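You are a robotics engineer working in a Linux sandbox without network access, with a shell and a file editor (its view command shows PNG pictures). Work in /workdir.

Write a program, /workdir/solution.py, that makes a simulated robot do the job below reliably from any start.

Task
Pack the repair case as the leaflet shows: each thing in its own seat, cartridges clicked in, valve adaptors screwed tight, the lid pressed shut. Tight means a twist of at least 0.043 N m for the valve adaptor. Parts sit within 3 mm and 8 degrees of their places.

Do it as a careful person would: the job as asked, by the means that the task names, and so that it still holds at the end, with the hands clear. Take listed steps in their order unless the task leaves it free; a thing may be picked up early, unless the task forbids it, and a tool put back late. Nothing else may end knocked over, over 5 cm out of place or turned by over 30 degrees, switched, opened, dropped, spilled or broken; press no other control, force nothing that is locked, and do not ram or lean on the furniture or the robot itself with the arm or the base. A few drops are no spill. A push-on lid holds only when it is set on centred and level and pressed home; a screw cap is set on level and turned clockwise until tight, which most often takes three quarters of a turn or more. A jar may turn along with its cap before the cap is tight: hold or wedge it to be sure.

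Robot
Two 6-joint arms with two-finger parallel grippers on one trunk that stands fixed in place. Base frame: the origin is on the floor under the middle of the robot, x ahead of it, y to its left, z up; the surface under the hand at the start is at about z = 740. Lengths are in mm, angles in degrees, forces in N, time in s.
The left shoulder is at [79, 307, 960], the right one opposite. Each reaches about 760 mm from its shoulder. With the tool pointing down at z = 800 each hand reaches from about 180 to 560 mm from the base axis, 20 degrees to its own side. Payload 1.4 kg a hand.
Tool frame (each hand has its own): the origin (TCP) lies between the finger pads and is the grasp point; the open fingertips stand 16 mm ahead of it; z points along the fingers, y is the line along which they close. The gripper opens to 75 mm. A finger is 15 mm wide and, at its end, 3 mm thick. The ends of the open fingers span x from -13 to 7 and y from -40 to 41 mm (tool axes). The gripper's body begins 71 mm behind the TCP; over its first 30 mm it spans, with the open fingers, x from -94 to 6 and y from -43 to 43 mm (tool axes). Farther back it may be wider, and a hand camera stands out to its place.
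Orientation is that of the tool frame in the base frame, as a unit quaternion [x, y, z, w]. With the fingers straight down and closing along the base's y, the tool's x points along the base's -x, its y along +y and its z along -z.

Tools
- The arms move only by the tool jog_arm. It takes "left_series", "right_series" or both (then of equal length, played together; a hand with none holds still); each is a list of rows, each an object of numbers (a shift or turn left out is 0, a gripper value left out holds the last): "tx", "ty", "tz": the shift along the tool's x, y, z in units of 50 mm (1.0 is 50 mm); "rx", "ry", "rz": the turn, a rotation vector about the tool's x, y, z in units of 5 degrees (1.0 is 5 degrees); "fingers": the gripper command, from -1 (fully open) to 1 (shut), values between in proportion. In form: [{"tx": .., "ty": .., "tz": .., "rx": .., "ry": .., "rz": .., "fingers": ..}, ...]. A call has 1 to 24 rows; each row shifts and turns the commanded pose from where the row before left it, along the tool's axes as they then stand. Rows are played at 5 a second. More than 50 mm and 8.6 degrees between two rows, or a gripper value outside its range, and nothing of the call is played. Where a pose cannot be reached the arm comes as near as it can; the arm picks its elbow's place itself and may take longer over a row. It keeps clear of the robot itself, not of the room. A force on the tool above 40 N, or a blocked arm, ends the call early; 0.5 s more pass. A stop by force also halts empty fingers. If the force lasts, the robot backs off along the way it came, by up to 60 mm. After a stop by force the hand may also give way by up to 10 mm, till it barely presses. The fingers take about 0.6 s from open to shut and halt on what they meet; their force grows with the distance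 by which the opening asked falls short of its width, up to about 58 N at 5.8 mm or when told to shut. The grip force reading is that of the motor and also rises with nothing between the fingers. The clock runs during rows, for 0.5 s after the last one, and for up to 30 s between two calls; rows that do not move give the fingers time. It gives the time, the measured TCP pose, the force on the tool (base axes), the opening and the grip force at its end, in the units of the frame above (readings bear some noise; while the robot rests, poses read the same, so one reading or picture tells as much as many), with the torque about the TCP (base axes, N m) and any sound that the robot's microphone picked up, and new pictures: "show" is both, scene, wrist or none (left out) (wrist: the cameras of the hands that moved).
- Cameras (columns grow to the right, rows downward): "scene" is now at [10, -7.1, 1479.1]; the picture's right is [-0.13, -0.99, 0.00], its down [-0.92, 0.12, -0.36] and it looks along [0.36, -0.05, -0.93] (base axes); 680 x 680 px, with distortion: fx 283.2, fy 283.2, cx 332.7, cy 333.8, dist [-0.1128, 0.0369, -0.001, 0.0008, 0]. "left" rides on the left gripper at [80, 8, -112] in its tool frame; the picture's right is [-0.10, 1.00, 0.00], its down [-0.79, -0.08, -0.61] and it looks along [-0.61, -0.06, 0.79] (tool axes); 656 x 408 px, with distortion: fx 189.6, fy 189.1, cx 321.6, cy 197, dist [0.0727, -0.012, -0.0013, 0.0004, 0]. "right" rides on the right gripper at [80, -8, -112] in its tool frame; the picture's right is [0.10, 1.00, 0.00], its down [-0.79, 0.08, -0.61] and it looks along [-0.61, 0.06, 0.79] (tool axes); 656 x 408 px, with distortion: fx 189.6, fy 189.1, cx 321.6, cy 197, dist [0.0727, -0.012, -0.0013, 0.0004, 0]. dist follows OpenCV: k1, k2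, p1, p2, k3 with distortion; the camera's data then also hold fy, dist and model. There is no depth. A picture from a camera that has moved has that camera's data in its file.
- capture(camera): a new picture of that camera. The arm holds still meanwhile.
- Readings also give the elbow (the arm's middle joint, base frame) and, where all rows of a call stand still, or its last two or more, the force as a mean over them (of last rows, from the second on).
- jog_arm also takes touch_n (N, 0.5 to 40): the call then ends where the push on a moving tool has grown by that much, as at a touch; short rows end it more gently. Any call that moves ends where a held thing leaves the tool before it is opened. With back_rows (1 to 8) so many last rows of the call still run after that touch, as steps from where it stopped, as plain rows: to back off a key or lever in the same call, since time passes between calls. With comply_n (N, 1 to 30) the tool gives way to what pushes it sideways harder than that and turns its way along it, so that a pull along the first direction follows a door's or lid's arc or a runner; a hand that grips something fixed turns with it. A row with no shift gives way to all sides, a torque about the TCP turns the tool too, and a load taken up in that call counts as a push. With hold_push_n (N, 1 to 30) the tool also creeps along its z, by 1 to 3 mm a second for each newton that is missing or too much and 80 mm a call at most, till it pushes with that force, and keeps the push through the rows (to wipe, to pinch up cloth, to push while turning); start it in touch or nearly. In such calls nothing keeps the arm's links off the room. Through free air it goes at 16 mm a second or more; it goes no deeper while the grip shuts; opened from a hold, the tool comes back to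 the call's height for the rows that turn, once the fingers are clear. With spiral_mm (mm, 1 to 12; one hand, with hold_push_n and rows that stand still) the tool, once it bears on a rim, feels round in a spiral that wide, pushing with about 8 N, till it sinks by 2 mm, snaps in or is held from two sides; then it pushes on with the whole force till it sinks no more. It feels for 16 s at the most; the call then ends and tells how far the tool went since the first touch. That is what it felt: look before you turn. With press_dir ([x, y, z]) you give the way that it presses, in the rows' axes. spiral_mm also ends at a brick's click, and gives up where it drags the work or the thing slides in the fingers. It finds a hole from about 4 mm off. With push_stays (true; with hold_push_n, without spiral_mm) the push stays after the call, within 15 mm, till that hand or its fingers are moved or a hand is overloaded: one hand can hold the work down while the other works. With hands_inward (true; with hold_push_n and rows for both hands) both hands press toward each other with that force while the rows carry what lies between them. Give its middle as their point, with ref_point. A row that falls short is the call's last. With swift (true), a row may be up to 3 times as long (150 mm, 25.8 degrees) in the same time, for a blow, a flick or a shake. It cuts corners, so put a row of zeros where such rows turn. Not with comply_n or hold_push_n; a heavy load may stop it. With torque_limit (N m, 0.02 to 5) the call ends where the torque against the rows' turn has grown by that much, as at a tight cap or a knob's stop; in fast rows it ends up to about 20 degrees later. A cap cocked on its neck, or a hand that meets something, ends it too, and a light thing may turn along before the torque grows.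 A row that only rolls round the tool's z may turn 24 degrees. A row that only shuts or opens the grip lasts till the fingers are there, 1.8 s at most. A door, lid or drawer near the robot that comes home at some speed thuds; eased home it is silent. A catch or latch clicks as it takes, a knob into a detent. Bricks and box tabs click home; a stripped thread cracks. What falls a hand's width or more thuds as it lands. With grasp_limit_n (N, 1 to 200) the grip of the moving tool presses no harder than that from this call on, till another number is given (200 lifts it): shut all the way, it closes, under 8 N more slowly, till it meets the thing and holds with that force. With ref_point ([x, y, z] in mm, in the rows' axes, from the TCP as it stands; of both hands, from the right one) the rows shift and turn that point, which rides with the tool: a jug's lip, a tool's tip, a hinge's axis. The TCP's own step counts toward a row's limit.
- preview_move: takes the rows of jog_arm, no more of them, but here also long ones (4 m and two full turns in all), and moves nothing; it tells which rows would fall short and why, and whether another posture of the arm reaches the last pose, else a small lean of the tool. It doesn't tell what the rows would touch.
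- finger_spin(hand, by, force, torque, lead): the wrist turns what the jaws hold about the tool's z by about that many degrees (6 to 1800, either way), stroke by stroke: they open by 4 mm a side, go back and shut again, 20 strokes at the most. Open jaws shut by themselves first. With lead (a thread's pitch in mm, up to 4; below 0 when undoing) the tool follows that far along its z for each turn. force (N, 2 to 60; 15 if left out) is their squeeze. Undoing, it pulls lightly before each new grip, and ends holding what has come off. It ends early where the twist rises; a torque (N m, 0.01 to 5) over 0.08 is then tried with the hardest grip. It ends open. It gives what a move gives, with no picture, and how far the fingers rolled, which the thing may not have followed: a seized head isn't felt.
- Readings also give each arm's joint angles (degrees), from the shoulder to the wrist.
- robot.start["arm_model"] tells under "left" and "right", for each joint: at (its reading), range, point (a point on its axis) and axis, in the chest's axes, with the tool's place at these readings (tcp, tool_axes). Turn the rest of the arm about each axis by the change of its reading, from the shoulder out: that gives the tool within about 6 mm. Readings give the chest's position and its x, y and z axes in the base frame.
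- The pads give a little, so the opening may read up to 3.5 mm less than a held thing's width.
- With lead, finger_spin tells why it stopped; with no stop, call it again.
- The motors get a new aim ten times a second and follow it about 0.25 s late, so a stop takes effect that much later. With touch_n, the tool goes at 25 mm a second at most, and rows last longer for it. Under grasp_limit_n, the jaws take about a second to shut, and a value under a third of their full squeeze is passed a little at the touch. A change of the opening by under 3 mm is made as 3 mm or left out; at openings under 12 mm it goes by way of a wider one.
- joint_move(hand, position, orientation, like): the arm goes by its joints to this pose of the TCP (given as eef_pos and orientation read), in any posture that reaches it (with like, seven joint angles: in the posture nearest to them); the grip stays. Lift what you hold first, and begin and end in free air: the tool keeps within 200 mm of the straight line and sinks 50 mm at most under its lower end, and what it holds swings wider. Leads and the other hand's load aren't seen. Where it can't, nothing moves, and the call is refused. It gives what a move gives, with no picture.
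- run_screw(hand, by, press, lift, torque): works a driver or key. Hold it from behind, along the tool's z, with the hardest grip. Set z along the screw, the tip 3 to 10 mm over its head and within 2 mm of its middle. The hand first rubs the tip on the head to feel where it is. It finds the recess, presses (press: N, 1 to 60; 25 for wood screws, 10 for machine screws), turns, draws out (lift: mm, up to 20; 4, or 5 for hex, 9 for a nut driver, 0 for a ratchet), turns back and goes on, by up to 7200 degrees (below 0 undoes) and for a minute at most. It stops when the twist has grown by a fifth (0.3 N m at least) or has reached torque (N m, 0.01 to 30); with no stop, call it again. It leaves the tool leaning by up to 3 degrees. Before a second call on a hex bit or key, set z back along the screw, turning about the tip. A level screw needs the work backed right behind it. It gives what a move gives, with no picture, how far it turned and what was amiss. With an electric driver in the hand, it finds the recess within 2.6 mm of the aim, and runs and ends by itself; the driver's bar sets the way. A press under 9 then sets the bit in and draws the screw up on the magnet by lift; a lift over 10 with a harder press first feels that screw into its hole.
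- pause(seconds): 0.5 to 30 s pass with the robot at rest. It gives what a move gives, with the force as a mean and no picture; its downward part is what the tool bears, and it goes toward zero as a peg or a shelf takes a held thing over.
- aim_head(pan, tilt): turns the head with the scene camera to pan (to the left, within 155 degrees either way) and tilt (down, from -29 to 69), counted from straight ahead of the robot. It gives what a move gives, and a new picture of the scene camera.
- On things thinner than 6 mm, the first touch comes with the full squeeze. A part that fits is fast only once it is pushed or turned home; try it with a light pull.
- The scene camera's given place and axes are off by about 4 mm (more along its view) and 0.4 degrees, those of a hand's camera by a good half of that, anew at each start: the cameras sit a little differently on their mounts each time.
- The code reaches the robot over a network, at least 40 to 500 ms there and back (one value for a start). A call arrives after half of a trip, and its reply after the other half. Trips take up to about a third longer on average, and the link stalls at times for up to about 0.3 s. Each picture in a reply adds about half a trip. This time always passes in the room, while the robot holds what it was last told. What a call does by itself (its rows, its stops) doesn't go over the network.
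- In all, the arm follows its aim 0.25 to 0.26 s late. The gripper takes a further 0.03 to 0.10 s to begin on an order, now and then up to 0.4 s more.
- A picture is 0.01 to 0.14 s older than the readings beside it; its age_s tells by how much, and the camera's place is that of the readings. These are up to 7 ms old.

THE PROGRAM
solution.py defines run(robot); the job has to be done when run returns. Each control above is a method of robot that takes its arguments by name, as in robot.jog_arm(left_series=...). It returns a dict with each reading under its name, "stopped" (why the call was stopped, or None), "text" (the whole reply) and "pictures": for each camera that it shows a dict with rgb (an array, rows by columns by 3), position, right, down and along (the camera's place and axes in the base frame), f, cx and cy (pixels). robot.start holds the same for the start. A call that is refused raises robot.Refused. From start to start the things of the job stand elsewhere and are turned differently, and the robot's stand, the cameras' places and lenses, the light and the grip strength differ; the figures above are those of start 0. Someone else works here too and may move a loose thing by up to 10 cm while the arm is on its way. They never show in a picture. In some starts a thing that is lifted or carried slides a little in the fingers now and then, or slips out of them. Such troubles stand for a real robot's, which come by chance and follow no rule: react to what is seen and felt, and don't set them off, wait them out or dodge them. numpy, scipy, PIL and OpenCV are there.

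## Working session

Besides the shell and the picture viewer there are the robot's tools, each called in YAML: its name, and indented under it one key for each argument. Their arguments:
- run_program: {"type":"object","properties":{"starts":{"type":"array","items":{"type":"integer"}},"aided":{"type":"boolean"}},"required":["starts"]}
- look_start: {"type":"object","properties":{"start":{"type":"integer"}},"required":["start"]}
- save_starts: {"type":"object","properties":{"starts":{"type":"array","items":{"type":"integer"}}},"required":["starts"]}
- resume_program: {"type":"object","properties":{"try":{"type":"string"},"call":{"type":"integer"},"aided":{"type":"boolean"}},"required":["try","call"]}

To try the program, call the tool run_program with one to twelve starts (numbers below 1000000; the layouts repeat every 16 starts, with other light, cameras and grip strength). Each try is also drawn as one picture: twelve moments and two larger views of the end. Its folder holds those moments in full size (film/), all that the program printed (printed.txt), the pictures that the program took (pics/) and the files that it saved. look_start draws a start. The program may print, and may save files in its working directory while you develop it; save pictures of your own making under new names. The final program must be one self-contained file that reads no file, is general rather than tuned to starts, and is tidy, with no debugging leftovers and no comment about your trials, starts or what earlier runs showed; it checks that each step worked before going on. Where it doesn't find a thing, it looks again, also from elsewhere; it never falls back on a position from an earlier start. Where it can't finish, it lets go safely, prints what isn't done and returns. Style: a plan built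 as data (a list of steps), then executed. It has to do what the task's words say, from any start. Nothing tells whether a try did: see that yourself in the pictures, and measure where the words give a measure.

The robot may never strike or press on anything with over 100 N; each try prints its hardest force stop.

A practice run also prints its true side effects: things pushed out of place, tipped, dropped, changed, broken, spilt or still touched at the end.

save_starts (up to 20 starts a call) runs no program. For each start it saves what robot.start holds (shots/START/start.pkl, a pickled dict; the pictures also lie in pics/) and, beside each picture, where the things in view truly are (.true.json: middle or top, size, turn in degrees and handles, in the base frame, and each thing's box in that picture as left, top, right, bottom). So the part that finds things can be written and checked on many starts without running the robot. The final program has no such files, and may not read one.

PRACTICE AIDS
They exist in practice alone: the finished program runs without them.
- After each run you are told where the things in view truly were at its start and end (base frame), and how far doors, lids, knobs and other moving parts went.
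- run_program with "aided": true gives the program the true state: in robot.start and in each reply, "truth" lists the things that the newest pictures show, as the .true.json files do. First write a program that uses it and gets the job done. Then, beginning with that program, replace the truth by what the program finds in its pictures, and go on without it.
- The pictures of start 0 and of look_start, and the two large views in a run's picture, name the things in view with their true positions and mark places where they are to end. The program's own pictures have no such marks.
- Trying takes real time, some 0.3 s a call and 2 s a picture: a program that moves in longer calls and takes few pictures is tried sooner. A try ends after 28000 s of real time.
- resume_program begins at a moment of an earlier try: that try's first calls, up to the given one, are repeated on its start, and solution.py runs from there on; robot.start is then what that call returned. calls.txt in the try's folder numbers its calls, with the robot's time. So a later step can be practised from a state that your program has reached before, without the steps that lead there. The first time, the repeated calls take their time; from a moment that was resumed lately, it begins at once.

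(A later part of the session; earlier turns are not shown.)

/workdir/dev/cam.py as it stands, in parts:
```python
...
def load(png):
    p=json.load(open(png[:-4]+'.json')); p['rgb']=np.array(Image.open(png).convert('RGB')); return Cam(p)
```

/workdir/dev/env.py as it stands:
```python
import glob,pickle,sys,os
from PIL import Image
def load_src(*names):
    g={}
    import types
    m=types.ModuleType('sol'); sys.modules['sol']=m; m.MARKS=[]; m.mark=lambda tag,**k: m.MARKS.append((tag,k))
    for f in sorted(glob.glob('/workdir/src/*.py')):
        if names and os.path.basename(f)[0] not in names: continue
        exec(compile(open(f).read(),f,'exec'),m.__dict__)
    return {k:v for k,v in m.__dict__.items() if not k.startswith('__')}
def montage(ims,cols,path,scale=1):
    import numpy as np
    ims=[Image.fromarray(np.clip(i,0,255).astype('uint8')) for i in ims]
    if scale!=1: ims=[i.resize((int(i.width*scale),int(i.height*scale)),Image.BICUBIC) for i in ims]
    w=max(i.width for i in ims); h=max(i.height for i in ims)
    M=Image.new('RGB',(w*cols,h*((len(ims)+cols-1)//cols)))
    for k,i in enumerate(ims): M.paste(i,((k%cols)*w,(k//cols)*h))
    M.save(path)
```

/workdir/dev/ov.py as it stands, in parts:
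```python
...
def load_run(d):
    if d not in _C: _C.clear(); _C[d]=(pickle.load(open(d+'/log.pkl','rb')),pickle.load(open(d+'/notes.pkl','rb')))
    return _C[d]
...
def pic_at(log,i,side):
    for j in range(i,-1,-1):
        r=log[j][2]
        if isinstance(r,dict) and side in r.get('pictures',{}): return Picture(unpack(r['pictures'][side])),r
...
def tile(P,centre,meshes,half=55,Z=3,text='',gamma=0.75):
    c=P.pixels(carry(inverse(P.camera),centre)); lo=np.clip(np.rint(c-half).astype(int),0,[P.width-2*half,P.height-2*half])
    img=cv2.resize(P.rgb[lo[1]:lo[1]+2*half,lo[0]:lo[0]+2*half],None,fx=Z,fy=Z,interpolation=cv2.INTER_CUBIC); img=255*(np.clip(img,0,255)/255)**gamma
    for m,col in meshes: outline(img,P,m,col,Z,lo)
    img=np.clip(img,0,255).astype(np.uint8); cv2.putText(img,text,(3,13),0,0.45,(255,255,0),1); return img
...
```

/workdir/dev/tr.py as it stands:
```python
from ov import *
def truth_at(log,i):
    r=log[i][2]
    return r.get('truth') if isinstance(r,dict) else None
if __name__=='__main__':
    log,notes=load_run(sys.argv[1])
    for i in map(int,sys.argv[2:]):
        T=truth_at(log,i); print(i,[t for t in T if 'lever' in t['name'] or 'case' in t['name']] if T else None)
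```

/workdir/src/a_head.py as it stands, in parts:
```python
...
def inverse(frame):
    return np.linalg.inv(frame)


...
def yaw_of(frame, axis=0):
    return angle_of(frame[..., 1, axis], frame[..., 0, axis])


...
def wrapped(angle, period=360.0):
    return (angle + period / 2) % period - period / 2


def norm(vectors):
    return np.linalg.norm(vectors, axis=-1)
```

```bash
cd /workdir/dev; python3 show.py ../runs/019_start0 "adaptor 1" | cut -c1-4500; python3 show.py ../runs/019_start0 "lid" | cut -c1-1500
```

```text
begin477 kind=screw on valve adaptor 1 | plan477 kind=valve adaptor cost=19.9 side=right tilt=38 | thing481 0.81 [-5.5 -1.1 -1.6 -.0 -.0 -.4] | touch484 rise=-2.6 side=right elbow=75 lean=38 | thing485 0.81 [3.9 -6.9 -5.1 -.0 -.0 -.9] | shut491 opening=.0 off=-3.4 -2.4 tips=1.3 | trouble492 why=the fingers missed the valve adaptor | follow496 score=.8 change=-.0 -.1 -.0 -.0 .0 .0 | plan496 kind=valve adaptor cost=27 side=right tilt=.0 | thing499 0.73 [-1.5 2.7 -4.3 -.0 .0 -13.9] | plan499 kind=valve adaptor cost=27 side=right tilt=.0 | thing502 0.73 [2.1 1.3 -4.4 .0 -.0 -.5] | touch505 rise=1.1 side=right elbow=132 lean=.8 | thing506 0.72 [-1.8 -1.4 .7 -.0 .0 -1.2] | shut511 opening=13.8 off=-2.0 2.1 tips=.7 | plan519 kind=valve adaptor cost=18.5 side=right tilt=45 | thing522 0.80 [4.6 -3.7 -.8 -.0 -.0 -4.2] | touch525 rise=-1.3 side=right elbow=131 lean=45 | thing526 0.91 [2.5 2.1 -2.2 -.0 -.0 -1.9] | shut532 opening=13.5 off=-3.1 -.2 tips=.6 | plan540 kind=valve adaptor cost=1.5 side=right direct tilt=.0 | thing544 0.84 [-.2 -8.2 -3.2 .0 .0 .0] | touch548 rise=4.5 side=right elbow=99 lean=1.0 finely | thing549 0.85 [-.6 .6 -1.1 .0 .0 .0] | shut557 opening=13.5 off=.1 .5 tips=3.5 | load560 0.59 [.7 1.3 .0 2.1 -1.3 .0] | held562 0.77 | over562 gap=17.0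 change=.0 2.8 .0 .6 2.0 .0 lean=.9 | held564 0.82 | over564 gap=17.9 change=.0 2.8 .0 -.0 -.3 .0 lean=1.0 | sunk567 elbow=95 lean=2.7 gap=-2.9 off=.4 -.1 -2.8 .4 1.2 .6 | held567 0.03/0.64@-1 | load570 0.64 [-.2 -.3 -.6 1.4 -.8 .0] | held572 0.84 | over572 gap=14.3 change=.0 2.3 .0 -3.7 1.2 .0 lean=1.3 | held576 0.90 | over576 gap=14.9 change=.0 2.3 .0 -.2 -1.2 .0 lean=1.3 | held581 0.86 | over581 gap=14.6 change=.0 2.3 .0 -.0 .3 .0 lean=1.2 | sunk584 elbow=96 lean=3.4 gap=-3.5 off=.4 -.6 -3.4 .1 -.6 -.5 | held584 0.61 | twist586 by=-30 case_turn=.2 slid=.3 tips=18.4 opening=13.5 j6=-45 heard=[] side=right kind=valve adaptor score=1.0 | twist588 by=-30 case_turn=-.1 slid=.6 tips=18.4 opening=13.5 j6=-17.5 heard=[] side=right kind=valve adaptor score=1.0 | twist590 by=-30 case_turn=-.0 slid=.9 tips=18.5 opening=13.5 j6=9.4 heard=[] side=right kind=valve adaptor score=1.0 | twist592 by=-30 case_turn=.3 slid=.8 tips=18.7 opening=13.5 j6=37 heard=[] side=right kind=valve adaptor score=1.0 | twist594 by=-30 case_turn=.0 slid=.6 tips=18.4 opening=13.5 j6=64 heard=[] side=right kind=valve adaptor score=1.0 | twist596 by=-30 case_turn=-.1 slid=.5 tips=18.2 opening=13.5 j6=93 heard=[] side=right kind=valve adaptor score=1.0 | twist598 by=-15.0 case_turn=-.0 slid=.3 tips=18.2 opening=13.5 j6=108 heard=[] side=right kind=valve adaptor score=1.0 | closed608 opening=13.5 off=.5 -.3 -.3 | twist610 by=-30 case_turn=.1 slid=.1 tips=14.1 opening=13.5 j6=-74 heard=[] side=right kind=valve adaptor score=1.0 | twist612 by=-30 case_turn=.1 slid=.2 tips=14.1 opening=13.5 j6=-46 heard=[] side=right kind=valve adaptor score=1.0 | twist614 by=-30 case_turn=.0 slid=.2 tips=14.2 opening=13.5 j6=-18.1 heard=[] side=right kind=valve adaptor score=1.0 | twist616 by=-30 case_turn=.0 slid=.2 tips=14.2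 opening=13.5 j6=9.1 heard=[] side=right kind=valve adaptor score=1.0 | twist618 by=-30 case_turn=.1 slid=.3 tips=14.3 opening=13.5 j6=36 heard=[] side=right kind=valve adaptor score=1.0 | twist620 by=-30 case_turn=.1 slid=.9 tips=14.1 opening=13.5 j6=64 heard=[] side=right kind=valve adaptor score=1.0 | twist622 by=-30 case_turn=-.2 slid=.1 tips=13.9 opening=13.5 j6=93 heard=[] side=right kind=valve adaptor score=1.0 | twist624 by=-15.0 case_turn=-.0 slid=.5 tips=13.9 opening=13.5 j6=108 heard=[] side=right kind=valve adaptor score=1.0 | closed635 opening=13.8 off=-.0 -.1 -.1 | twist637 by=-30 case_turn=-.0 slid=.7 tips=14.6 opening=13.8 j6=-74 heard=[] side=right kind=valve adaptor score=1.0 | twist639 by=-30 case_turn=.2 slid=.5 tips=14.7 opening=13.8 j6=-46 heard=[] side=right kind=valve adaptor score=1.0 | twist641 by=-30 case_turn=-.2 slid=1.0 tips=14.7 opening=13.8 j6=-18.2 heard=[] side=right kind=valve adaptor score=1.0 | twist643 by=-30 case_turn=-.1 slid=.6 tips=14.7 opening=13.8 j6=8.6 heard=[] side=right kind=valve adaptor score=1.0 | twist645 by=-30 case_turn=.0 slid=.5 tips=14.8 opening=13.8 j6=36 heard=[] side=right kind=valve adaptor score=1.0 | twist647 by=-30 case_turn=.1 slid=.5 tips=14.7 opening=13.5 j6=63 heard=[] side=right kind=valve adaptor score=1.0 | twist649 by=-30 case_turn=-.1 slid=.3 tips=14.4 opening=13.8 j6=92 heard=[] side=right kind=valve adaptor score=1.0 | twist651 by

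begin1219 kind=press on lid | pull1219 kind=lid cost=8.6 side=right tilt=.0 way=-65 113 elbow=50 | thing1223 0.95 [2.9 -4.0 -12.2 -.0 .1 -1.9] | thing1225 0.74 [-9.0 -3.7 16.5 -.0 -.0 .1] | pin1225 rise=-6.3 joints=-25 64 48 66 90 -96 | thing1227 0.75 [-11.0 -2.3 14.8 .0 -.0 .0] | pin1227 rise=-12.1 joints=-25 64 47 68 90 -96 | rest1232 off=3.5 -.5 -7.9 side=right kind=lid score=1.0 | pulled1235 off=-3.2 6.0 -19.0 side=right kind=lid score=1.0 | plan1238 kind=lid cost=60 side=right direct tilt=53 | trouble1240 why=the arm was stopped | trouble1245 why=the arm was stopped | trouble1250 why=the arm was stopped | follow1256 score=.8 change=.1 5.0 -.0 -.0 .0 .3 | 
```

```bash
cd /workdir/dev; cat > a7.py <<'EOF'
from tr import *
for d in sys.argv[1:]:
    log,notes=load_run('../runs/'+d); on=False; print('\n##',d)
    for n,(t,i,k) in enumerate(notes):
        if t=='begin': on='adaptor' in k['kind']; on and print('\n',k['kind'],end=' ')
        if not on: continue
        if t=='twist':
            T=truth_at(log,i) or []; c=k['found'][:2,3]; A=[x for x in T if 'adaptor' in x['name'] and norm(np.array(x['centre'][:2])-c)<15]
            print((f"{k['case_turn']:.0f}" if abs(k['case_turn'])>1 else '.')+(f"({A[0]['centre'][2]-740:.0f},{A[0]['yaw']:.0f})" if A and (notes[n+1][0]=='case' and notes[n+2][0]!='twist' or notes[n+1][0] not in('case','twist') or notes[n-2][0]!='twist') else '')+(str(k['heard']) if k['heard'] else ''),end='')
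        if t=='closed': print(f" C{i}:{k['opening']:.1f}",end=' ')
        if t=='sunk': print(f" S{i}:{k['gap']:.1f}",end=' ')
        if t=='trouble': print(f" !{i} {k['why'][-28:]}!",end=' ')
EOF
python3 a7.py 019_start0 019_start2 019_start4 019_start5
```

```text
## 019_start0

 screw on valve adaptor 1  !492 ers missed the valve adaptor!  S567:-2.9  S584:-3.5 ....... C608:13.5 ........ C635:13.8 ........ C662:13.5 ........ C689:13.5 ........ C716:13.8 ........ C743:13.8 ........ C771:13.5 ........ C799:13.5 .....2.. C827:13.8 ....21. C859:13.8 .-4. !867 the case is not where it was!  C909:13.8 .(20,137)...(20,137) C929:14.1 .(20,137).......(20,137) C957:13.8 .(20,137).......(20,137) C982:6.3  !982 he valve adaptor on its stud! 
 screw on valve adaptor 2  !1034 ers missed the valve adaptor!  !1080  adaptor is not where it was!  !1126  adaptor is not where it was! 
## 019_start2

 screw on valve adaptor 1  S643:-5.0 ....... C667:13.7 ........ C693:13.7 ........ C719:13.7 ........ C745:13.7 ........ C772:13.3 ........ C800:13.3 ........ C826:13.7 ........ C853:13.3 ........ C880:13.7 ........ C909:13.3 ........ C936:13.3 ........ !954 e adaptor does not get tight!  C968:13.7 ........ C995:13.7 ........ C1024:13.7 ........ C1051:13.7 ........ C1078:13.7 ........ C1107:13.7 ........ C1135:13.7 ........ C1163:13.7 ........ C1193:13.7 ........ C1221:13.7 ....-3 !1233 the case is not where it was!  C1247:14.0 ........ C1274:14.0 ........ C1301:14.0 .... !1310 the arm was stopped! 
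 screw on valve adaptor 2  S1370:-4.8 ....... C1394:14.0 ........ C1420:13.7 ........ C1447:13.7 ........ C1473:14.0 ........ C1500:13.7 ........ C1534:13.7 ........ C1561:14.0 ........ C1595:14.0 ........ C1629:13.7 ........ C1663:13.7  !1664 the arm was stopped!  C1680:13.7 ........ C1707:13.7 .....-3 !1721 the case is not where it was!  C1735:13.7 .... !1744 the arm was stopped! 
## 019_start4

 screw on valve adaptor 1  S790:-3.9  S850:-4.3 ....... C875:13.5 ........ C903:13.7 ........ C934:13.7 ........ C961:13.5 ........ C995:13.5 ........ C1029:13.7 ........ C1063:13.7 .......1 C1097:13.5 1.....1 C1129:6.5  !1129 he valve adaptor on its stud!  C1148:6.5  !1148 he valve adaptor on its stud!  C1167:6.6  !1167 he valve adaptor on its stud! 
 screw on valve adaptor 2  !1229 ers missed the valve adaptor!  !1256 et to its seat as it is held!  !1379 not be brought over its seat! 
## 019_start5

 screw on valve adaptor 1  S672:-4.8 ....... C696:6.4  !696 he valve adaptor on its stud!  C711:13.8 ........ C737:14.0 ........ C764:14.0 ........ C791:13.8 ........ C818:13.8 ........ C847:14.0 ........ C875:13.8 ........ C903:13.8 ....1... C931:13.8 ...12.1. C959:14.0 ...2 !968 the arm was stopped!  C983:6.9  !983 he valve adaptor on its stud! 
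 screw on valve adaptor 2  S1014:-5.2 ....... C1040:13.8 ........ C1067:14.0 ........ C1100:13.8 ....11.. C1134:14.0 ...21.. C1165:6.2  !1165 he valve adaptor on its stud!  C1180:6.2  !1180 he valve adaptor on its stud!  C1197:6.2  !1197 he valve adaptor on its stud! 
```

```bash
cd /workdir/dev; cat > a8.py <<'EOF'
from tr import *
for d,a,b in [x.split(':') for x in sys.argv[1:]]:
    log,notes=load_run('../runs/'+d); print('\n##',d); prev=None
    for n,(t,i,k) in enumerate(notes):
        if not int(a)<=i<=int(b): continue
        if t in('closed','sunk'): print(f'\n{t}{i}',end=' '); prev=i
        if t=='twist':
            s=k['side']; c,A,r=log[i-1]; rows=A[s+'_series']; rz=sum(x.get('rz',0) for x in rows)*5
            R=lambda r:Rotation.from_quat(r[s+'_orientation']).as_matrix()
            dy=wrapped(yaw_of(R(r))-yaw_of(R(log[i-2][2])))
            print(f"{dy:.1f}/{r[s+'_moment'][2]:.2f}",end=' ')
        if t=='twist' and (notes[n+1][0]!='case' or notes[n+2][0]!='twist'): print('tips %.1f'%k['tips'],'grip',r[s+'_grip_force'],end='')
EOF
python3 a8.py 019_start0:580:870 019_start2:640:800 019_start2:1370:1480; python3 - <<'EOF'
import pickle
log=pickle.load(open('/workdir/runs/019_start0/log.pkl','rb'))
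print(log[640][2]['text'][:900])
EOF
```

```text
## 019_start0

sunk584 -29.9/-0.03 -29.6/0.08 -29.9/-0.01 -29.8/-0.01 -29.6/0.03 -29.7/-0.04 -14.5/0.01 tips 18.2 grip 36.8
closed608 -29.9/-0.03 -30.0/0.00 -30.1/-0.06 -30.2/-0.02 -30.0/-0.04 -30.0/-0.03 -29.5/0.00 -14.9/0.03 tips 13.9 grip 34.6
closed635 -29.7/-0.02 -30.1/0.02 -29.9/0.00 -29.8/-0.02 -29.8/0.03 -29.8/0.02 -29.9/-0.01 -14.5/0.01 tips 14.4 grip 34.6
closed662 -30.1/0.01 -30.0/0.02 -29.7/0.00 -29.9/-0.01 -30.2/-0.04 -29.9/-0.01 -29.6/0.04 -14.6/0.03 tips 14.3 grip 38.2
closed689 -30.2/0.03 -29.9/0.00 -29.8/-0.01 -29.8/0.04 -29.7/0.01 -29.8/0.04 -29.8/0.01 -14.4/0.01 tips 13.8 grip 36.7
closed716 -29.9/0.02 -30.0/0.04 -29.9/0.03 -29.9/0.02 -29.9/-0.01 -29.7/0.05 -29.9/0.05 -14.8/-0.01 tips 9.4 grip 35.9
closed743 -30.0/0.02 -29.7/0.03 -29.7/0.06 -29.7/0.07 -29.4/0.05 -29.9/0.02 -29.9/0.01 -14.7/0.04 tips 9.2 grip 34.9
closed771 -29.9/0.04 -29.7/0.03 -29.2/0.06 -29.6/0.06 -29.4/0.00 -29.5/0.02 -30.1/0.02 -14.8/0.03 tips 9.7 grip 36.1
closed799 -29.8/0.07 -29.4/0.05 -29.7/0.01 -29.6/0.01 -29.4/0.02 -29.6/0.04 -29.6/0.06 -14.3/0.08 tips 8.5 grip 35.6
closed827 -29.5/0.06 -29.6/0.08 -29.5/0.10 -29.6/0.05 -29.5/0.04 -28.7/0.07 -28.8/0.15 tips 5.8 grip 34.1
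closed859 -29.3/0.04 -29.3/0.07 -28.8/0.15 tips 6.3 grip 33.7
## 019_start2

sunk643 -29.7/0.04 -29.8/0.03 -29.9/0.03 -29.8/0.03 -30.1/-0.01 -29.7/0.06 -15.0/0.00 tips 15.5 grip 36.8
closed667 -29.9/0.02 -29.8/0.03 -30.0/-0.05 -29.8/0.01 -29.9/0.01 -30.1/-0.03 -29.8/0.01 -15.0/0.02 tips 14.8 grip 36.1
closed693 -29.8/0.04 -29.4/0.07 -29.8/0.07 -29.9/0.02 -30.0/0.02 -29.8/0.02 -29.4/0.01 -14.8/0.01 tips 14.4 grip 34.6
closed719 -30.0/0.02 -29.7/0.04 -30.2/-0.02 -29.9/-0.03 -29.9/0.04 -30.2/0.02 -30.1/-0.02 -14.9/-0.01 tips 16.0 grip 36.7
closed745 -29.9/0.05 -30.0/-0.03 -29.9/0.04 -29.8/0.02 -29.7/0.07 -29.9/0.01 -29.5/0.06 -15.2/-0.04 tips 14.9 grip 36.1
closed772 -29.9/0.03 -29.5/0.03 -30.0/0.00 -29.9/0.00 -29.8/0.03 -29.7/0.07 -30.2/-0.01 -14.6/-0.02 tips 15.0 grip 37.8
closed800 
## 019_start2

sunk1370 -30.0/0.05 -30.0/0.03 -29.8/0.05 -30.1/-0.08 -30.1/-0.01 -29.9/0.08 -15.2/-0.02 tips 14.8 grip 35.7
closed1394 -30.0/0.02 -29.9/0.01 -29.9/0.04 -30.0/-0.03 -29.9/0.00 -30.0/0.03 -30.4/-0.02 -14.8/-0.01 tips 14.7 grip 15.2
closed1420 -29.6/0.03 -29.9/0.04 -30.0/-0.03 -30.0/-0.04 -29.8/0.01 -30.0/0.02 -30.1/-0.02 -15.1/0.00 tips 15.1 grip 13.0
closed1447 -30.0/-0.01 -29.9/0.00 -30.1/-0.06 -29.9/-0.05 -29.9/-0.03 -30.1/-0.02 -30.1/-0.03 -15.2/-0.03 tips 16.4 grip 13.8
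closed1473 -29.8/0.02 -30.4/-0.03 -29.8/0.00 time_s: 1308.0
left_eef_pos: [171.1, 508.8, 1015.5]
left_orientation: [-0.414, 0.91, 0.002, -0.017]
left_ft_force: [0.6, 1.2, -0.6]
left_moment: [0.01, 0.04, 0.01]
left_width: 0.0
left_grip_force: 9.7
left_joint angles: [-59.2, 3.3, 0.0, 93.4, 84.7, 91.3, -10.3]
left_elbow: [77.9, 330.1, 1224.0]
right_eef_pos: [466.8, -321.7, 771.4]
right_orientation: [-0.153, 0.988, -0.02, 0.022]
right_ft_force: [-10.5, -1.0, 0.9]
right_moment: [0.1, -0.07, 0.0]
right_width: 13.8
right_grip_force: 34.4
right_joint angles: [-0.4, 48.2, 0.0, 84.9, 44.1, 91.9, -18.0]
right_elbow: [276.9, -300.9, 1136.0]
right joints allow a turn about the tool's z of: [140.0, -100.0]
chest position: [0.0, -0.0, 960.0]
chest axes: [[1.0, 0.0, 0.0], [0.0, 1.0, 0.0], [0.0, 0.0, 1.0]]
head pan, tilt: [-0.1, 60.1]
```

```bash
cd /workdir/dev; cat > a8.py <<'EOF'
from tr import *
for d,a,b in [x.split(':') for x in sys.argv[1:]]:
    log,notes=load_run('../runs/'+d); print('\n##',d); L=[]; Z=[]
    for n,(t,i,k) in enumerate(notes):
        if not int(a)<=i<=int(b): continue
        if t in('closed','sunk'): print(f'{t}{i}',end=' '); L=[]; Z=[]
        if t=='twist':
            s=k['side']; c,A,r=log[i-1]; rows=A[s+'_series']; rz=np.cumsum([x.get('rz',0) for x in rows])*5
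            R=lambda r:Rotation.from_quat(r[s+'_orientation']).as_matrix()
            dy=wrapped(yaw_of(R(r))-yaw_of(R(log[i-2][2])))
            lag=abs(rz[-1]-rz[-2])+abs(k['by'])-abs(dy); L.append(lag); Z.append((k['tips'],notes[n-1][2]['score']))
            if notes[n+1][0]!='case' or notes[n+2][0]!='twist': print('lag',' '.join('%.1f'%x for x in L),'med %.2f'%np.median(L),'| tips',' '.join('%.0f'%x[0] for x in Z),'| sc',' '.join('%.0f'%(10*x[1]) for x in Z))
EOF
python3 a8.py 019_start0:580:990 019_start2:640:960 019_start2:1370:1640 019_start4:840:1130 019_start5:670:970
```

```text
## 019_start0
sunk584 lag 1.7 2.0 1.9 2.0 2.3 1.0 1.3 med 1.92 | tips 18 18 18 19 18 18 18 | sc 9 8 9 9 8 8 8
closed608 lag 2.1 2.0 1.8 1.9 2.0 2.0 1.2 0.9 med 1.94 | tips 14 14 14 14 14 14 14 14 | sc 9 9 8 8 8 8 8 8
closed635 lag 2.0 1.7 1.9 2.1 2.2 2.1 1.3 1.2 med 1.95 | tips 15 15 15 15 15 15 14 14 | sc 9 9 8 9 8 8 8 8
closed662 lag 1.8 1.8 2.1 2.1 1.8 2.0 1.5 1.2 med 1.83 | tips 15 15 15 15 15 15 14 14 | sc 9 9 8 9 8 8 8 8
closed689 lag 1.7 1.9 1.9 2.0 2.2 2.2 1.3 1.3 med 1.90 | tips 14 14 14 14 14 14 14 14 | sc 9 9 8 8 8 8 8 8
closed716 lag 1.8 1.8 1.8 1.9 1.9 2.1 1.1 0.8 med 1.84 | tips 10 10 10 10 10 10 9 9 | sc 9 9 8 8 8 8 8 8
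closed743 lag 1.5 1.7 1.8 1.9 2.2 1.7 1.7 0.8 med 1.75 | tips 9 9 10 9 10 9 9 9 | sc 9 9 8 8 8 8 8 8
closed771 lag 1.4 1.6 2.1 1.8 2.1 2.1 1.5 0.8 med 1.68 | tips 10 10 10 10 10 10 10 10 | sc 9 9 8 8 8 8 8 8
closed799 lag 1.4 1.8 1.6 1.7 2.0 1.9 1.8 2.1 med 1.79 | tips 9 9 9 9 8 9 9 8 | sc 9 9 8 8 7 8 8 8
closed827 lag 1.7 1.6 1.8 1.8 1.9 2.7 1.7 med 1.81 | tips 6 6 6 6 6 6 6 | sc 9 8 8 8 8 8 8
closed859 lag 2.1 2.2 2.7 med 2.18 | tips 6 6 6 | sc 9 8 8
closed909 lag 1.8 1.8 1.2 1.1 med 1.49 | tips 17 17 17 17 | sc 8 8 8 8
closed929 lag 1.9 1.8 1.8 1.9 1.7 2.1 0.8 1.0 med 1.80 | tips 17 17 17 17 17 17 17 18 | sc 9 9 8 9 8 8 8 8
closed957 lag 1.8 2.0 1.8 1.8 1.9 1.8 0.8 1.2 med 1.77 | tips 16 16 16 16 16 16 16 16 | sc 9 9 8 9 8 8 8 8
closed982 
## 019_start2
sunk643 lag 1.4 1.5 1.2 1.3 1.1 1.4 0.3 med 1.31 | tips 16 16 16 16 16 16 16 | sc 8 9 9 8 9 8 8
closed667 lag 1.2 1.3 1.2 1.2 1.2 1.1 1.3 0.2 med 1.20 | tips 15 15 15 15 15 15 15 15 | sc 8 8 9 9 8 9 8 8
closed693 lag 1.3 1.7 1.5 1.3 1.2 1.4 1.8 0.6 med 1.38 | tips 15 14 14 15 15 15 15 14 | sc 8 9 9 9 8 9 8 8
closed719 lag 1.3 1.6 1.2 1.3 1.3 1.0 1.1 0.2 med 1.25 | tips 16 16 16 16 16 16 16 16 | sc 8 9 9 9 8 9 8 8
closed745 lag 1.2 1.1 1.2 1.2 1.4 1.2 1.6 0.0 med 1.20 | tips 15 15 15 15 15 15 15 15 | sc 8 9 9 9 8 9 8 8
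closed772 lag 1.2 1.6 1.3 1.3 1.3 1.5 1.0 0.6 med 1.27 | tips 15 15 15 15 15 15 15 15 | sc 8 9 9 9 8 9 8 8
closed800 lag 1.2 1.7 1.5 1.3 1.3 1.4 1.6 0.4 med 1.37 | tips 16 16 16 16 16 16 16 16 | sc 8 8 9 9 8 9 8 8
closed826 lag 1.6 1.7 1.5 1.5 1.6 1.8 1.5 0.4 med 1.58 | tips 15 14 14 15 14 15 14 14 | sc 8 9 9 9 8 9 8 8
closed853 lag 1.4 1.5 1.5 1.6 1.2 1.6 1.2 0.3 med 1.44 | tips 14 14 14 14 14 14 14 13 | sc 8 9 9 9 8 9 8 8
closed880 lag 1.2 1.6 1.3 1.3 1.2 1.6 2.3 0.8 med 1.30 | tips 15 15 15 15 15 15 15 15 | sc 8 9 9 9 8 9 8 8
closed909 lag 2.8 2.5 2.2 2.3 2.6 2.5 2.5 1.0 med 2.47 | tips 15 14 15 15 14 15 15 15 | sc 8 9 9 9 8 9 8 8
closed936 lag 2.5 2.5 2.9 2.4 2.6 1.8 1.5 0.8 med 2.43 | tips 15 15 15 15 15 15 15 15 | sc 8 9 9 9 8 9 8 8

## 019_start2
sunk1370 lag 1.7 1.7 1.8 1.6 1.5 0.4 0.2 med 1.56 | tips 15 15 15 15 15 15 15 | sc 9 9 9 9 9 9 8
closed1394 lag 1.7 1.8 1.8 1.6 1.7 1.6 -0.1 0.5 med 1.65 | tips 15 15 15 15 15 15 15 15 | sc 8 9 9 9 9 9 9 8
closed1420 lag 2.1 2.0 1.8 1.7 1.9 1.7 0.4 0.4 med 1.79 | tips 15 15 15 15 15 15 15 15 | sc 8 9 9 9 9 9 9 8
closed1447 lag 1.8 2.0 1.8 1.8 1.9 1.7 0.5 0.3 med 1.81 | tips 16 16 16 16 16 16 16 16 | sc 8 9 9 9 9 9 9 9
closed1473 lag 2.1 1.6 2.1 1.6 1.7 1.8 0.8 0.9 med 1.64 | tips 17 17 17 17 16 16 17 17 | sc 8 9 9 9 9 9 9 9
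closed1500 lag 1.9 1.8 1.8 1.6 1.8 1.6 0.3 0.7 med 1.68 | tips 16 17 16 16 16 16 16 16 | sc 8 9 9 9 9 9 9 8
closed1534 lag 1.7 2.0 2.1 1.7 1.7 1.8 0.7 0.7 med 1.71 | tips 18 18 18 18 17 18 18 18 | sc 8 9 9 9 9 9 9 8
closed1561 lag 2.0 2.1 1.9 1.6 1.8 1.8 0.9 0.5 med 1.82 | tips 17 17 17 17 17 17 17 17 | sc 8 9 9 9 9 9 9 8
closed1595 lag 1.7 2.0 2.0 1.9 1.5 1.7 0.5 0.4 med 1.70 | tips 16 16 16 16 16 16 16 16 | sc 8 9 9 9 9 9 9 8
closed1629 
## 019_start4
sunk850 lag 1.3 1.2 1.2 1.5 1.3 0.5 0.3 med 1.24 | tips 17 17 16 16 17 17 17 | sc 9 9 9 9 8 9 9
closed875 lag 1.3 1.7 1.5 1.5 1.4 1.3 0.9 0.7 med 1.35 | tips 16 16 16 15 15 16 16 16 | sc 8 9 9 9 9 8 9 9
closed903 lag 1.3 1.7 1.7 1.7 1.7 1.6 1.1 0.9 med 1.63 | tips 16 16 16 16 16 16 16 16 | sc 8 9 9 9 9 8 9 9
closed934 lag 1.6 1.9 1.8 1.7 1.3 1.6 0.9 0.8 med 1.63 | tips 17 17 17 16 16 17 16 16 | sc 8 9 9 9 9 8 9 9
closed961 lag 1.5 1.8 1.6 1.4 1.4 1.5 0.7 0.9 med 1.47 | tips 15 15 15 14 14 15 15 15 | sc 8 9 9 9 9 8 9 9
closed995 lag 1.5 1.7 1.6 1.6 1.4 1.4 0.7 0.9 med 1.49 | tips 16 16 16 16 16 16 16 16 | sc 8 9 9 9 9 8 9 9
closed1029 lag 1.6 1.7 1.9 1.4 1.5 1.7 1.0 0.8 med 1.55 | tips 18 18 18 18 18 18 18 18 | sc 8 9 9 9 9 8 9 9
closed1063 lag 1.4 1.9 1.5 1.7 1.7 1.5 1.4 0.6 med 1.53 | tips 19 19 19 18 18 19 19 19 | sc 8 9 9 9 9 8 9 9
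closed1097 lag 1.7 1.7 1.6 1.5 1.5 1.8 0.2 med 1.59 | tips 19 21 21 21 21 21 21 | sc 8 9 9 9 9 8 9
closed1129 
## 019_start5
sunk672 lag 1.5 1.6 1.6 1.6 1.9 1.1 0.4 med 1.59 | tips 15 15 15 15 16 15 15 | sc 8 9 9 9 9 8 8
closed696 closed711 lag 1.6 1.7 1.9 1.6 1.8 1.7 0.9 0.5 med 1.65 | tips 15 15 15 15 15 15 15 15 | sc 8 9 9 9 9 9 8 8
closed737 lag 1.7 1.8 1.6 1.7 1.7 1.8 0.6 0.6 med 1.72 | tips 13 13 13 13 13 13 13 13 | sc 8 9 9 9 9 9 8 8
closed764 lag 1.9 1.9 1.8 1.8 1.7 1.8 0.6 0.8 med 1.80 | tips 13 13 13 13 13 13 13 13 | sc 8 9 9 9 9 9 8 8
closed791 lag 1.6 1.6 1.7 1.7 1.8 1.7 1.6 0.5 med 1.64 | tips 13 13 14 14 14 14 13 13 | sc 8 9 9 9 9 9 8 8
closed818 lag 1.8 1.5 1.6 1.6 1.8 1.9 1.0 0.5 med 1.59 | tips 14 14 14 14 14 14 14 14 | sc 8 8 9 9 9 9 8 8
closed847 lag 1.5 1.4 1.5 1.7 1.6 1.8 1.1 0.2 med 1.51 | tips 13 13 13 14 14 14 14 14 | sc 8 9 9 9 9 9 8 8
closed875 lag 1.7 1.3 1.7 1.5 1.7 1.7 1.2 0.5 med 1.58 | tips 12 12 12 12 12 12 12 12 | sc 8 9 9 9 9 9 8 8
closed903 lag 1.4 1.5 1.6 1.5 1.7 1.7 1.6 0.6 med 1.58 | tips 13 13 13 14 14 14 14 14 | sc 8 9 9 9 9 9 8 8
closed931 lag 0.1 1.5 1.4 1.6 1.3 2.3 2.1 2.3 med 1.53 | tips 10 10 10 11 11 9 11 11 | sc 8 9 9 9 9 7 8 8
closed959 lag 1.7 1.6 1.6 1.5 med 1.62 | tips 11 11 12 12 | sc 8 9 9 8
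```

```bash
cd /workdir/dev; cat > a9.py <<'EOF'
from tr import *
d,a,b=sys.argv[1].split(':'); side=sys.argv[2]
log,notes=load_run('../runs/'+d)
N={}
for t,i,k in notes: N.setdefault(i,[]).append((t,k))
for i in range(int(a),int(b)):
    c,A,r=log[i]; rows=A.get(side+'_series',[])
    s=' '.join(f"{t}:{k['score']:.2f}{k['change']}" if t=='case' else f"{t}{k.get('off','')}" for t,k in N.get(i,[]))
    T=r.get('truth') or []; C=[(x['centre'],x['yaw'],x['tilt']) for x in T if 'case' in x['name']] if r.get('pictures') else ''
    print(i,len(rows),np.array(r[side+'_eef_pos']),np.array(r[side+'_joint angles'])[[0,1,3,4,5,6]],r[side+'_width'],s,C,r['stopped'] or '')
EOF
python3 a9.py 019_start0:702:722 right
```

```text
702 16 [ 472.4 -321.7  770.7] [-8.4 40.8 99.  37.2 91.8 92.5] 13.5   
703 1 [ 472.4 -321.8  770.7] [-8.4 40.8 98.9 37.3 91.8 92.5] 13.5 case:0.80[-0.6  0.6  0.  -0.4  0.3 -0. ] twist [([459.0, -204.0, 751.0], -88.0, 0)] 
704 10 [ 472.8 -321.7  771.2] [ -8.1  39.3 101.7  36.5  91.9 107.3] 13.5   
705 1 [ 472.8 -321.7  771.1] [ -8.1  39.3 101.6  36.6  91.9 107.3] 13.5 case:0.77[ 0.2 -0.  -0.  -0.1  0.1  0. ] twist [([459.0, -204.0, 751.0], -88.0, 0)] 
706 1 [ 475.8 -321.8  772.7] [ -8.   39.3 101.2  36.6  91.9 107.3] 22.5   
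707 18 [ 481.4 -322.2  817.1] [ -8.   34.6  97.5  44.2  91.9 107.3] 22.5   
708 1 [ 481.8 -323.   817.3] [ -8.   34.6  97.5  44.1  91.9 107.3] 25.5   
709 24 [ 421.6 -320.1  823.3] [ -0.8  33.6  97.1  46.   91.8 -12.6] 25.5   
710 21 [ 472.8 -320.   797.7] [   3.8   36.7   99.6   41.5   91.4 -104.1] 25.5   
711 1 [ 473.  -319.9  797.7] [   3.8   36.7   99.6   41.5   91.4 -104.2] 25.5 case:0.83[ 0.7  2.1  1.3  0.4 -0.3  0.2] [([459.0, -204.0, 751.0], -87.0, 0)] 
712 8 [ 483.4 -319.3  787.8] [   3.7   37.6  101.1   36.1   91.5 -104.8] 25.5   
713 1 [ 483.5 -319.2  787.8] [   3.7   37.6  101.1   36.1   91.5 -104.8] 25.5 case:0.82[-0.5 -0.1 -0.7  0.   0.1 -0. ] [([459.0, -204.0, 751.0], -87.0, 0)] 
714 2 [ 480.4 -319.2  787.7] [   3.8   37.6  101.    36.9   91.5 -104.8] 25.5   
715 7 [ 474.  -319.6  770.2] [   3.8   40.3  100.7   36.8   91.4 -104.9] 25.5   
716 4 [ 474.5 -319.3  770.3] [   3.7   40.3  100.7   36.7   91.4 -104.9] 13.8 closed[-0.8  0.9 -4.4]  
717 16 [ 475.6 -319.1  768.8] [  3.9  44.3  93.4  39.6  91.7 -74.9] 13.8   
718 1 [ 475.6 -319.   768.8] [  3.9  44.3  93.4  39.7  91.7 -74.9] 13.8 case:0.86[-0.1  0.3 -0.1  0.3 -0.1  0. ] twist [([459.0, -204.0, 751.0], -87.0, 0)] 
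719 16 [ 475.6 -319.9  767.6] [  2.4  48.1  86.3  42.9  91.8 -46.4] 13.8   
720 1 [ 475.6 -319.9  767.6] [  2.4  48.1  86.3  43.   91.8 -46.4] 13.8 case:0.88[-0.2 -0.  -0.2 -0.1 -0.   0.1] twist [([459.0, -204.0, 751.0], -87.0, 0)] 
721 16 [ 475.4 -321.   766.3] [ -0.1  50.8  81.2  45.5  91.9 -19.1] 13.8   
```

```bash
cd /workdir/dev; cat > a10.py <<'EOF'
from tr import *
for d in sys.argv[1:]:
    log,notes=load_run('../runs/'+d); print('\n##',d); last=None
    ev={i:t for t,i,k in notes if t in('closed','sunk','trouble')}
    for i,(c,A,r) in enumerate(log):
        if i in ev and last: print(ev[i][0].upper(),end=' ')
        if not isinstance(r,dict) or not r.get('pictures'): continue
        T=r.get('truth') or []; C=[x for x in T if 'case' in x['name']]
        S=[(x['centre'][2]-740,x['yaw']-(C[0]['yaw'] if C else 0),x['tilt']) for x in T if 'adaptor' in x['name'] and x['centre'][2]>755 and x['centre'][2]<768]
        if S and S!=last: print(i,' '.join('%d/%d/%d'%s for s in S),end=' | '); last=S
EOF
python3 a10.py 019_start0 019_start2 019_start4 019_start5 | cut -c1-1800
```

```text
## 019_start0
886 20/224/0 | C C C T T T T S S T T T 
## 019_start2

## 019_start4

## 019_start5
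```

```bash
cd /workdir/dev; cat > a11.py <<'EOF'
from tr import *
d,a,b=sys.argv[1].split(':'); log,notes=load_run('../runs/'+d); out=[]; hs=[]
for n,(t,i,k) in enumerate(notes):
    if t=='closed' and int(a)<=i<=int(b):
        j=[m for m in notes[:n] if m[0]=='case'][-1][1]
        tw=[m for m in notes[n:] if m[0]=='twist']; 
        if not tw: continue
        tw=tw[0][2]; side=tw['side']
        P,r=pic_at(log,j,side)
        # refit case
        P2,r2=pic_at(log,[m for m in notes[n:] if m[0]=='twist'][0][1],side)
        fr=tw['camera']@inverse(P2.camera); P.camera=fr@P.camera
        c=tw['found'][:3,3]
        out.append(tile(P,c+[0,0,8],[],30,5,f"{j}"))
montage(out[:18],6,'/workdir/v/ov.png')
EOF
python3 a11.py 019_start2:640:1200
```

```text
(no output)
```

View /workdir/v/ov.png

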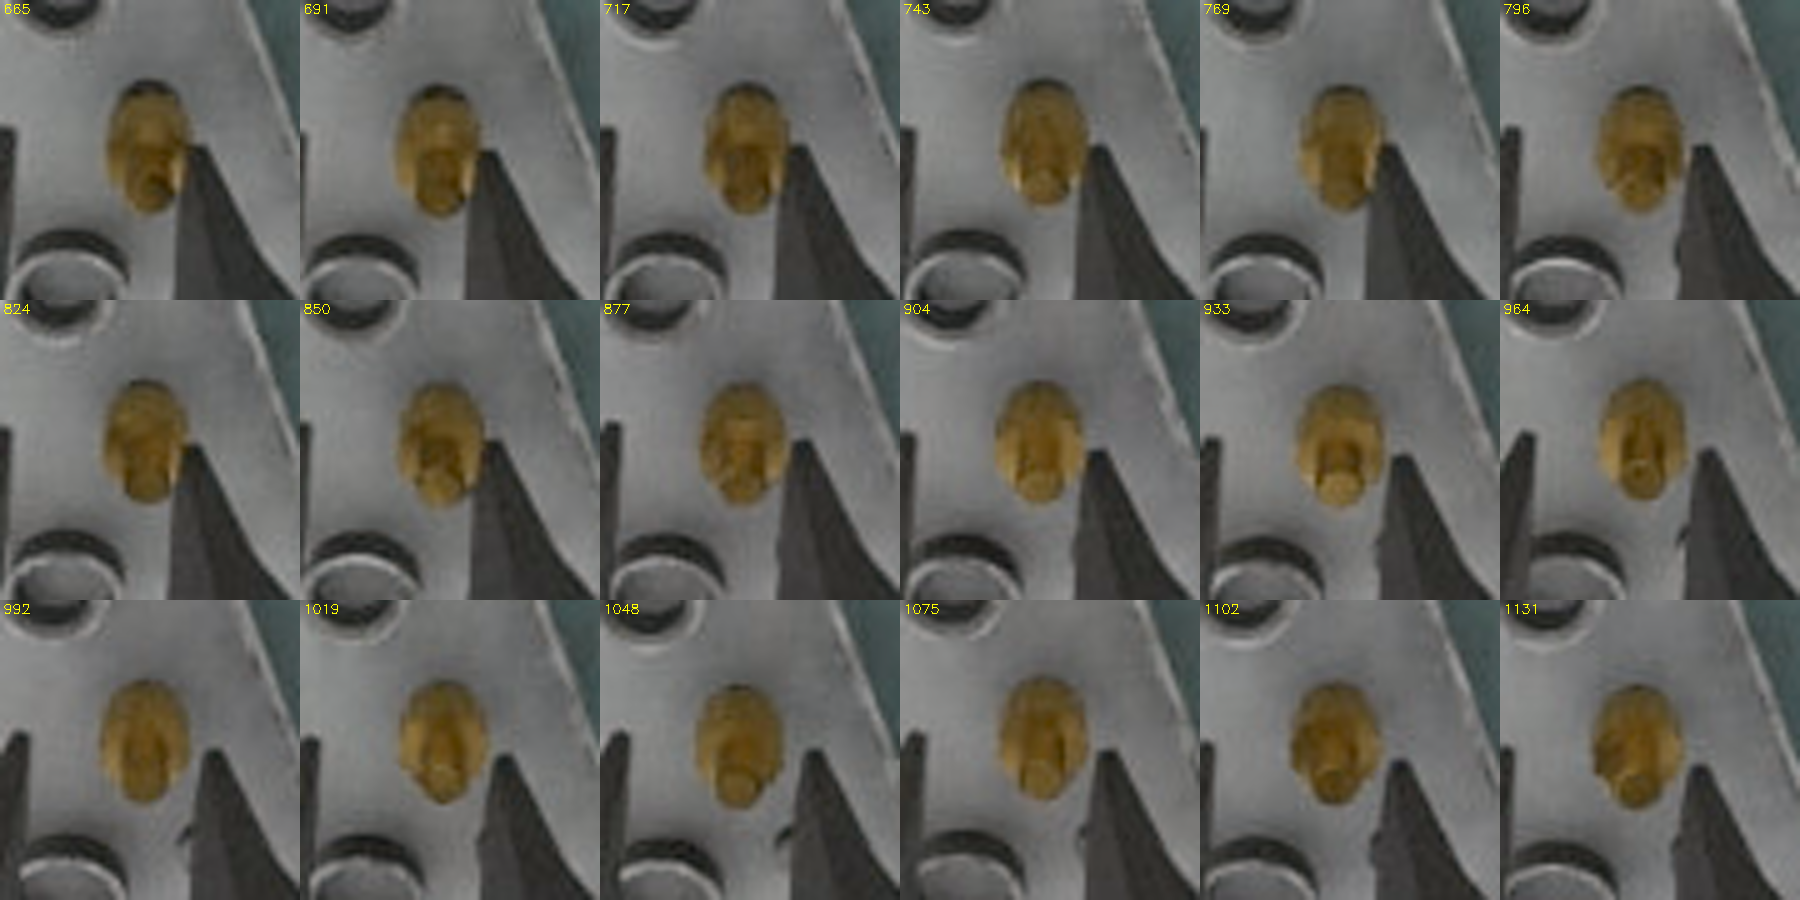

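```bash
cd /workdir/dev; cat jl.py a6.py | head -60
```

```text
# joint log: per call, aims (relative to previous reading) and achieved change
from env import *
import numpy as np
globals().update(load_src())
np.set_printoptions(linewidth=220,suppress=True,precision=2)
def jlog(log,side):
    r0=log[0][2]; q=read_joints(side,r0); aim=tool_pose(side,q); out=[]
    for i,(name,k,r) in enumerate(log[1:],1):
        if not isinstance(r,dict) or side+'_eef_pos' not in r: continue
        q1=read_joints(side,r); A=[]
        if name=='joint_move' and k['hand']==side: aim=pose(k['position'],Rotation.from_quat(k['orientation']).as_matrix())
        for row in k.get(side+'_series',[]) if name=='jog_arm' else []:
            aim=aim@from_six(np.array([row.get(n,0) for n in('tx','ty','tz','rx','ry','rz')])*[50,50,50,5,5,5]); A.append(joints_for(side,aim))
        if A: out.append((i,q,np.array(A),q1,r))
        q=q1
    return out
def g(v): return ' '.join(f'{x:5.2f}' for x in v)
if __name__=='__main__':
    log=pickle.load(open(sys.argv[1]+'/log.pkl','rb')); a,b=int(sys.argv[2]),int(sys.argv[3])
    for side in SIGNS:
        for i,q,A,q1,r in jlog(log,side):
            if a<=i<=b:
                D=A-q; pk=D[np.abs(D).argmax(0),range(6)]
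                print(i,side[0],len(A),'pk',g(pk),'|end',g(D[-1]),'|got',g(q1-q),'| z %.1f'%r[side+'_eef_pos'][2], ('q '+str(q.round(0)) if i==a else ''))
from ov import *
import plot
np.set_printoptions(precision=2)
def aims(log,s):
    aim=None; out={}
    for i,(c,k,r) in enumerate(log):
        if c=='joint_move' and k['hand']==s: aim=pose(k['position'],Rotation.from_quat(k['orientation']).as_matrix())
        if c=='jog_arm' and s+'_series' in k and aim is not None:
            A=[]
            for row in k[s+'_series']:
                aim=aim@from_six(np.array([row.get(x,0) for x in("tx","ty","tz","rx","ry","rz")])*[50,50,50,5,5,5]); A.append(joints_for(s,aim))
            out[i]=np.array(A)
    return out
if __name__=='__main__':
  log,notes=load_run(sys.argv[1])
  for s in SIGNS:
    A=aims(log,s); D={j:[] for j in range(6)}; G={j:[] for j in range(6)}
    for i,a in A.items():
        q0=read_joints(s,log[i-1][2]); q1=read_joints(s,log[i][2])
        if len(a)==5:
            for j in (3,4,5):
                if abs(a[-2,j]-a[-1,j])>.3: w=np.sign(a[-2,j]-a[-1,j]); D[j].append(((a[-2,j]-q0[j])*w,(q1[j]-q0[j])*w,w))
        elif 7<len(a)<24 and i+1 not in A or 7<len(a)<20:
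            for j in range(6):
                if abs(a[-2,j]-a[-1,j])>.3: w=np.sign(a[-2,j]-a[-1,j]); G[j].append(((a[-2,j]-q0[j])*w,(q1[j]-q0[j])*w,w))
    for nm,X in (('nudge',D),('glide',G)):
      for j in range(6):
        for w in (1,-1):
            d=np.array([x for x in X[j] if x[2]==w])
            if len(d)<4: continue
            txt=''
            for lo,hi in ((0,1.2),(1.2,1.6),(1.6,2.2),(2.2,3),(3,5),(5,99)):
                e=d[(d[:,0]>=lo)&(d[:,0]<hi)]
                txt+=f' | {lo}: '+(f'{np.median(e[:,0]-e[:,1]):.2f}±{1.48*np.median(np.abs(e[:,0]-e[:,1]-np.median(e[:,0]-e[:,1]))):.2f} n{len(e)}' if len(e)>1 else '-')
            print(s,nm,'j',j+1,w,txt)
```

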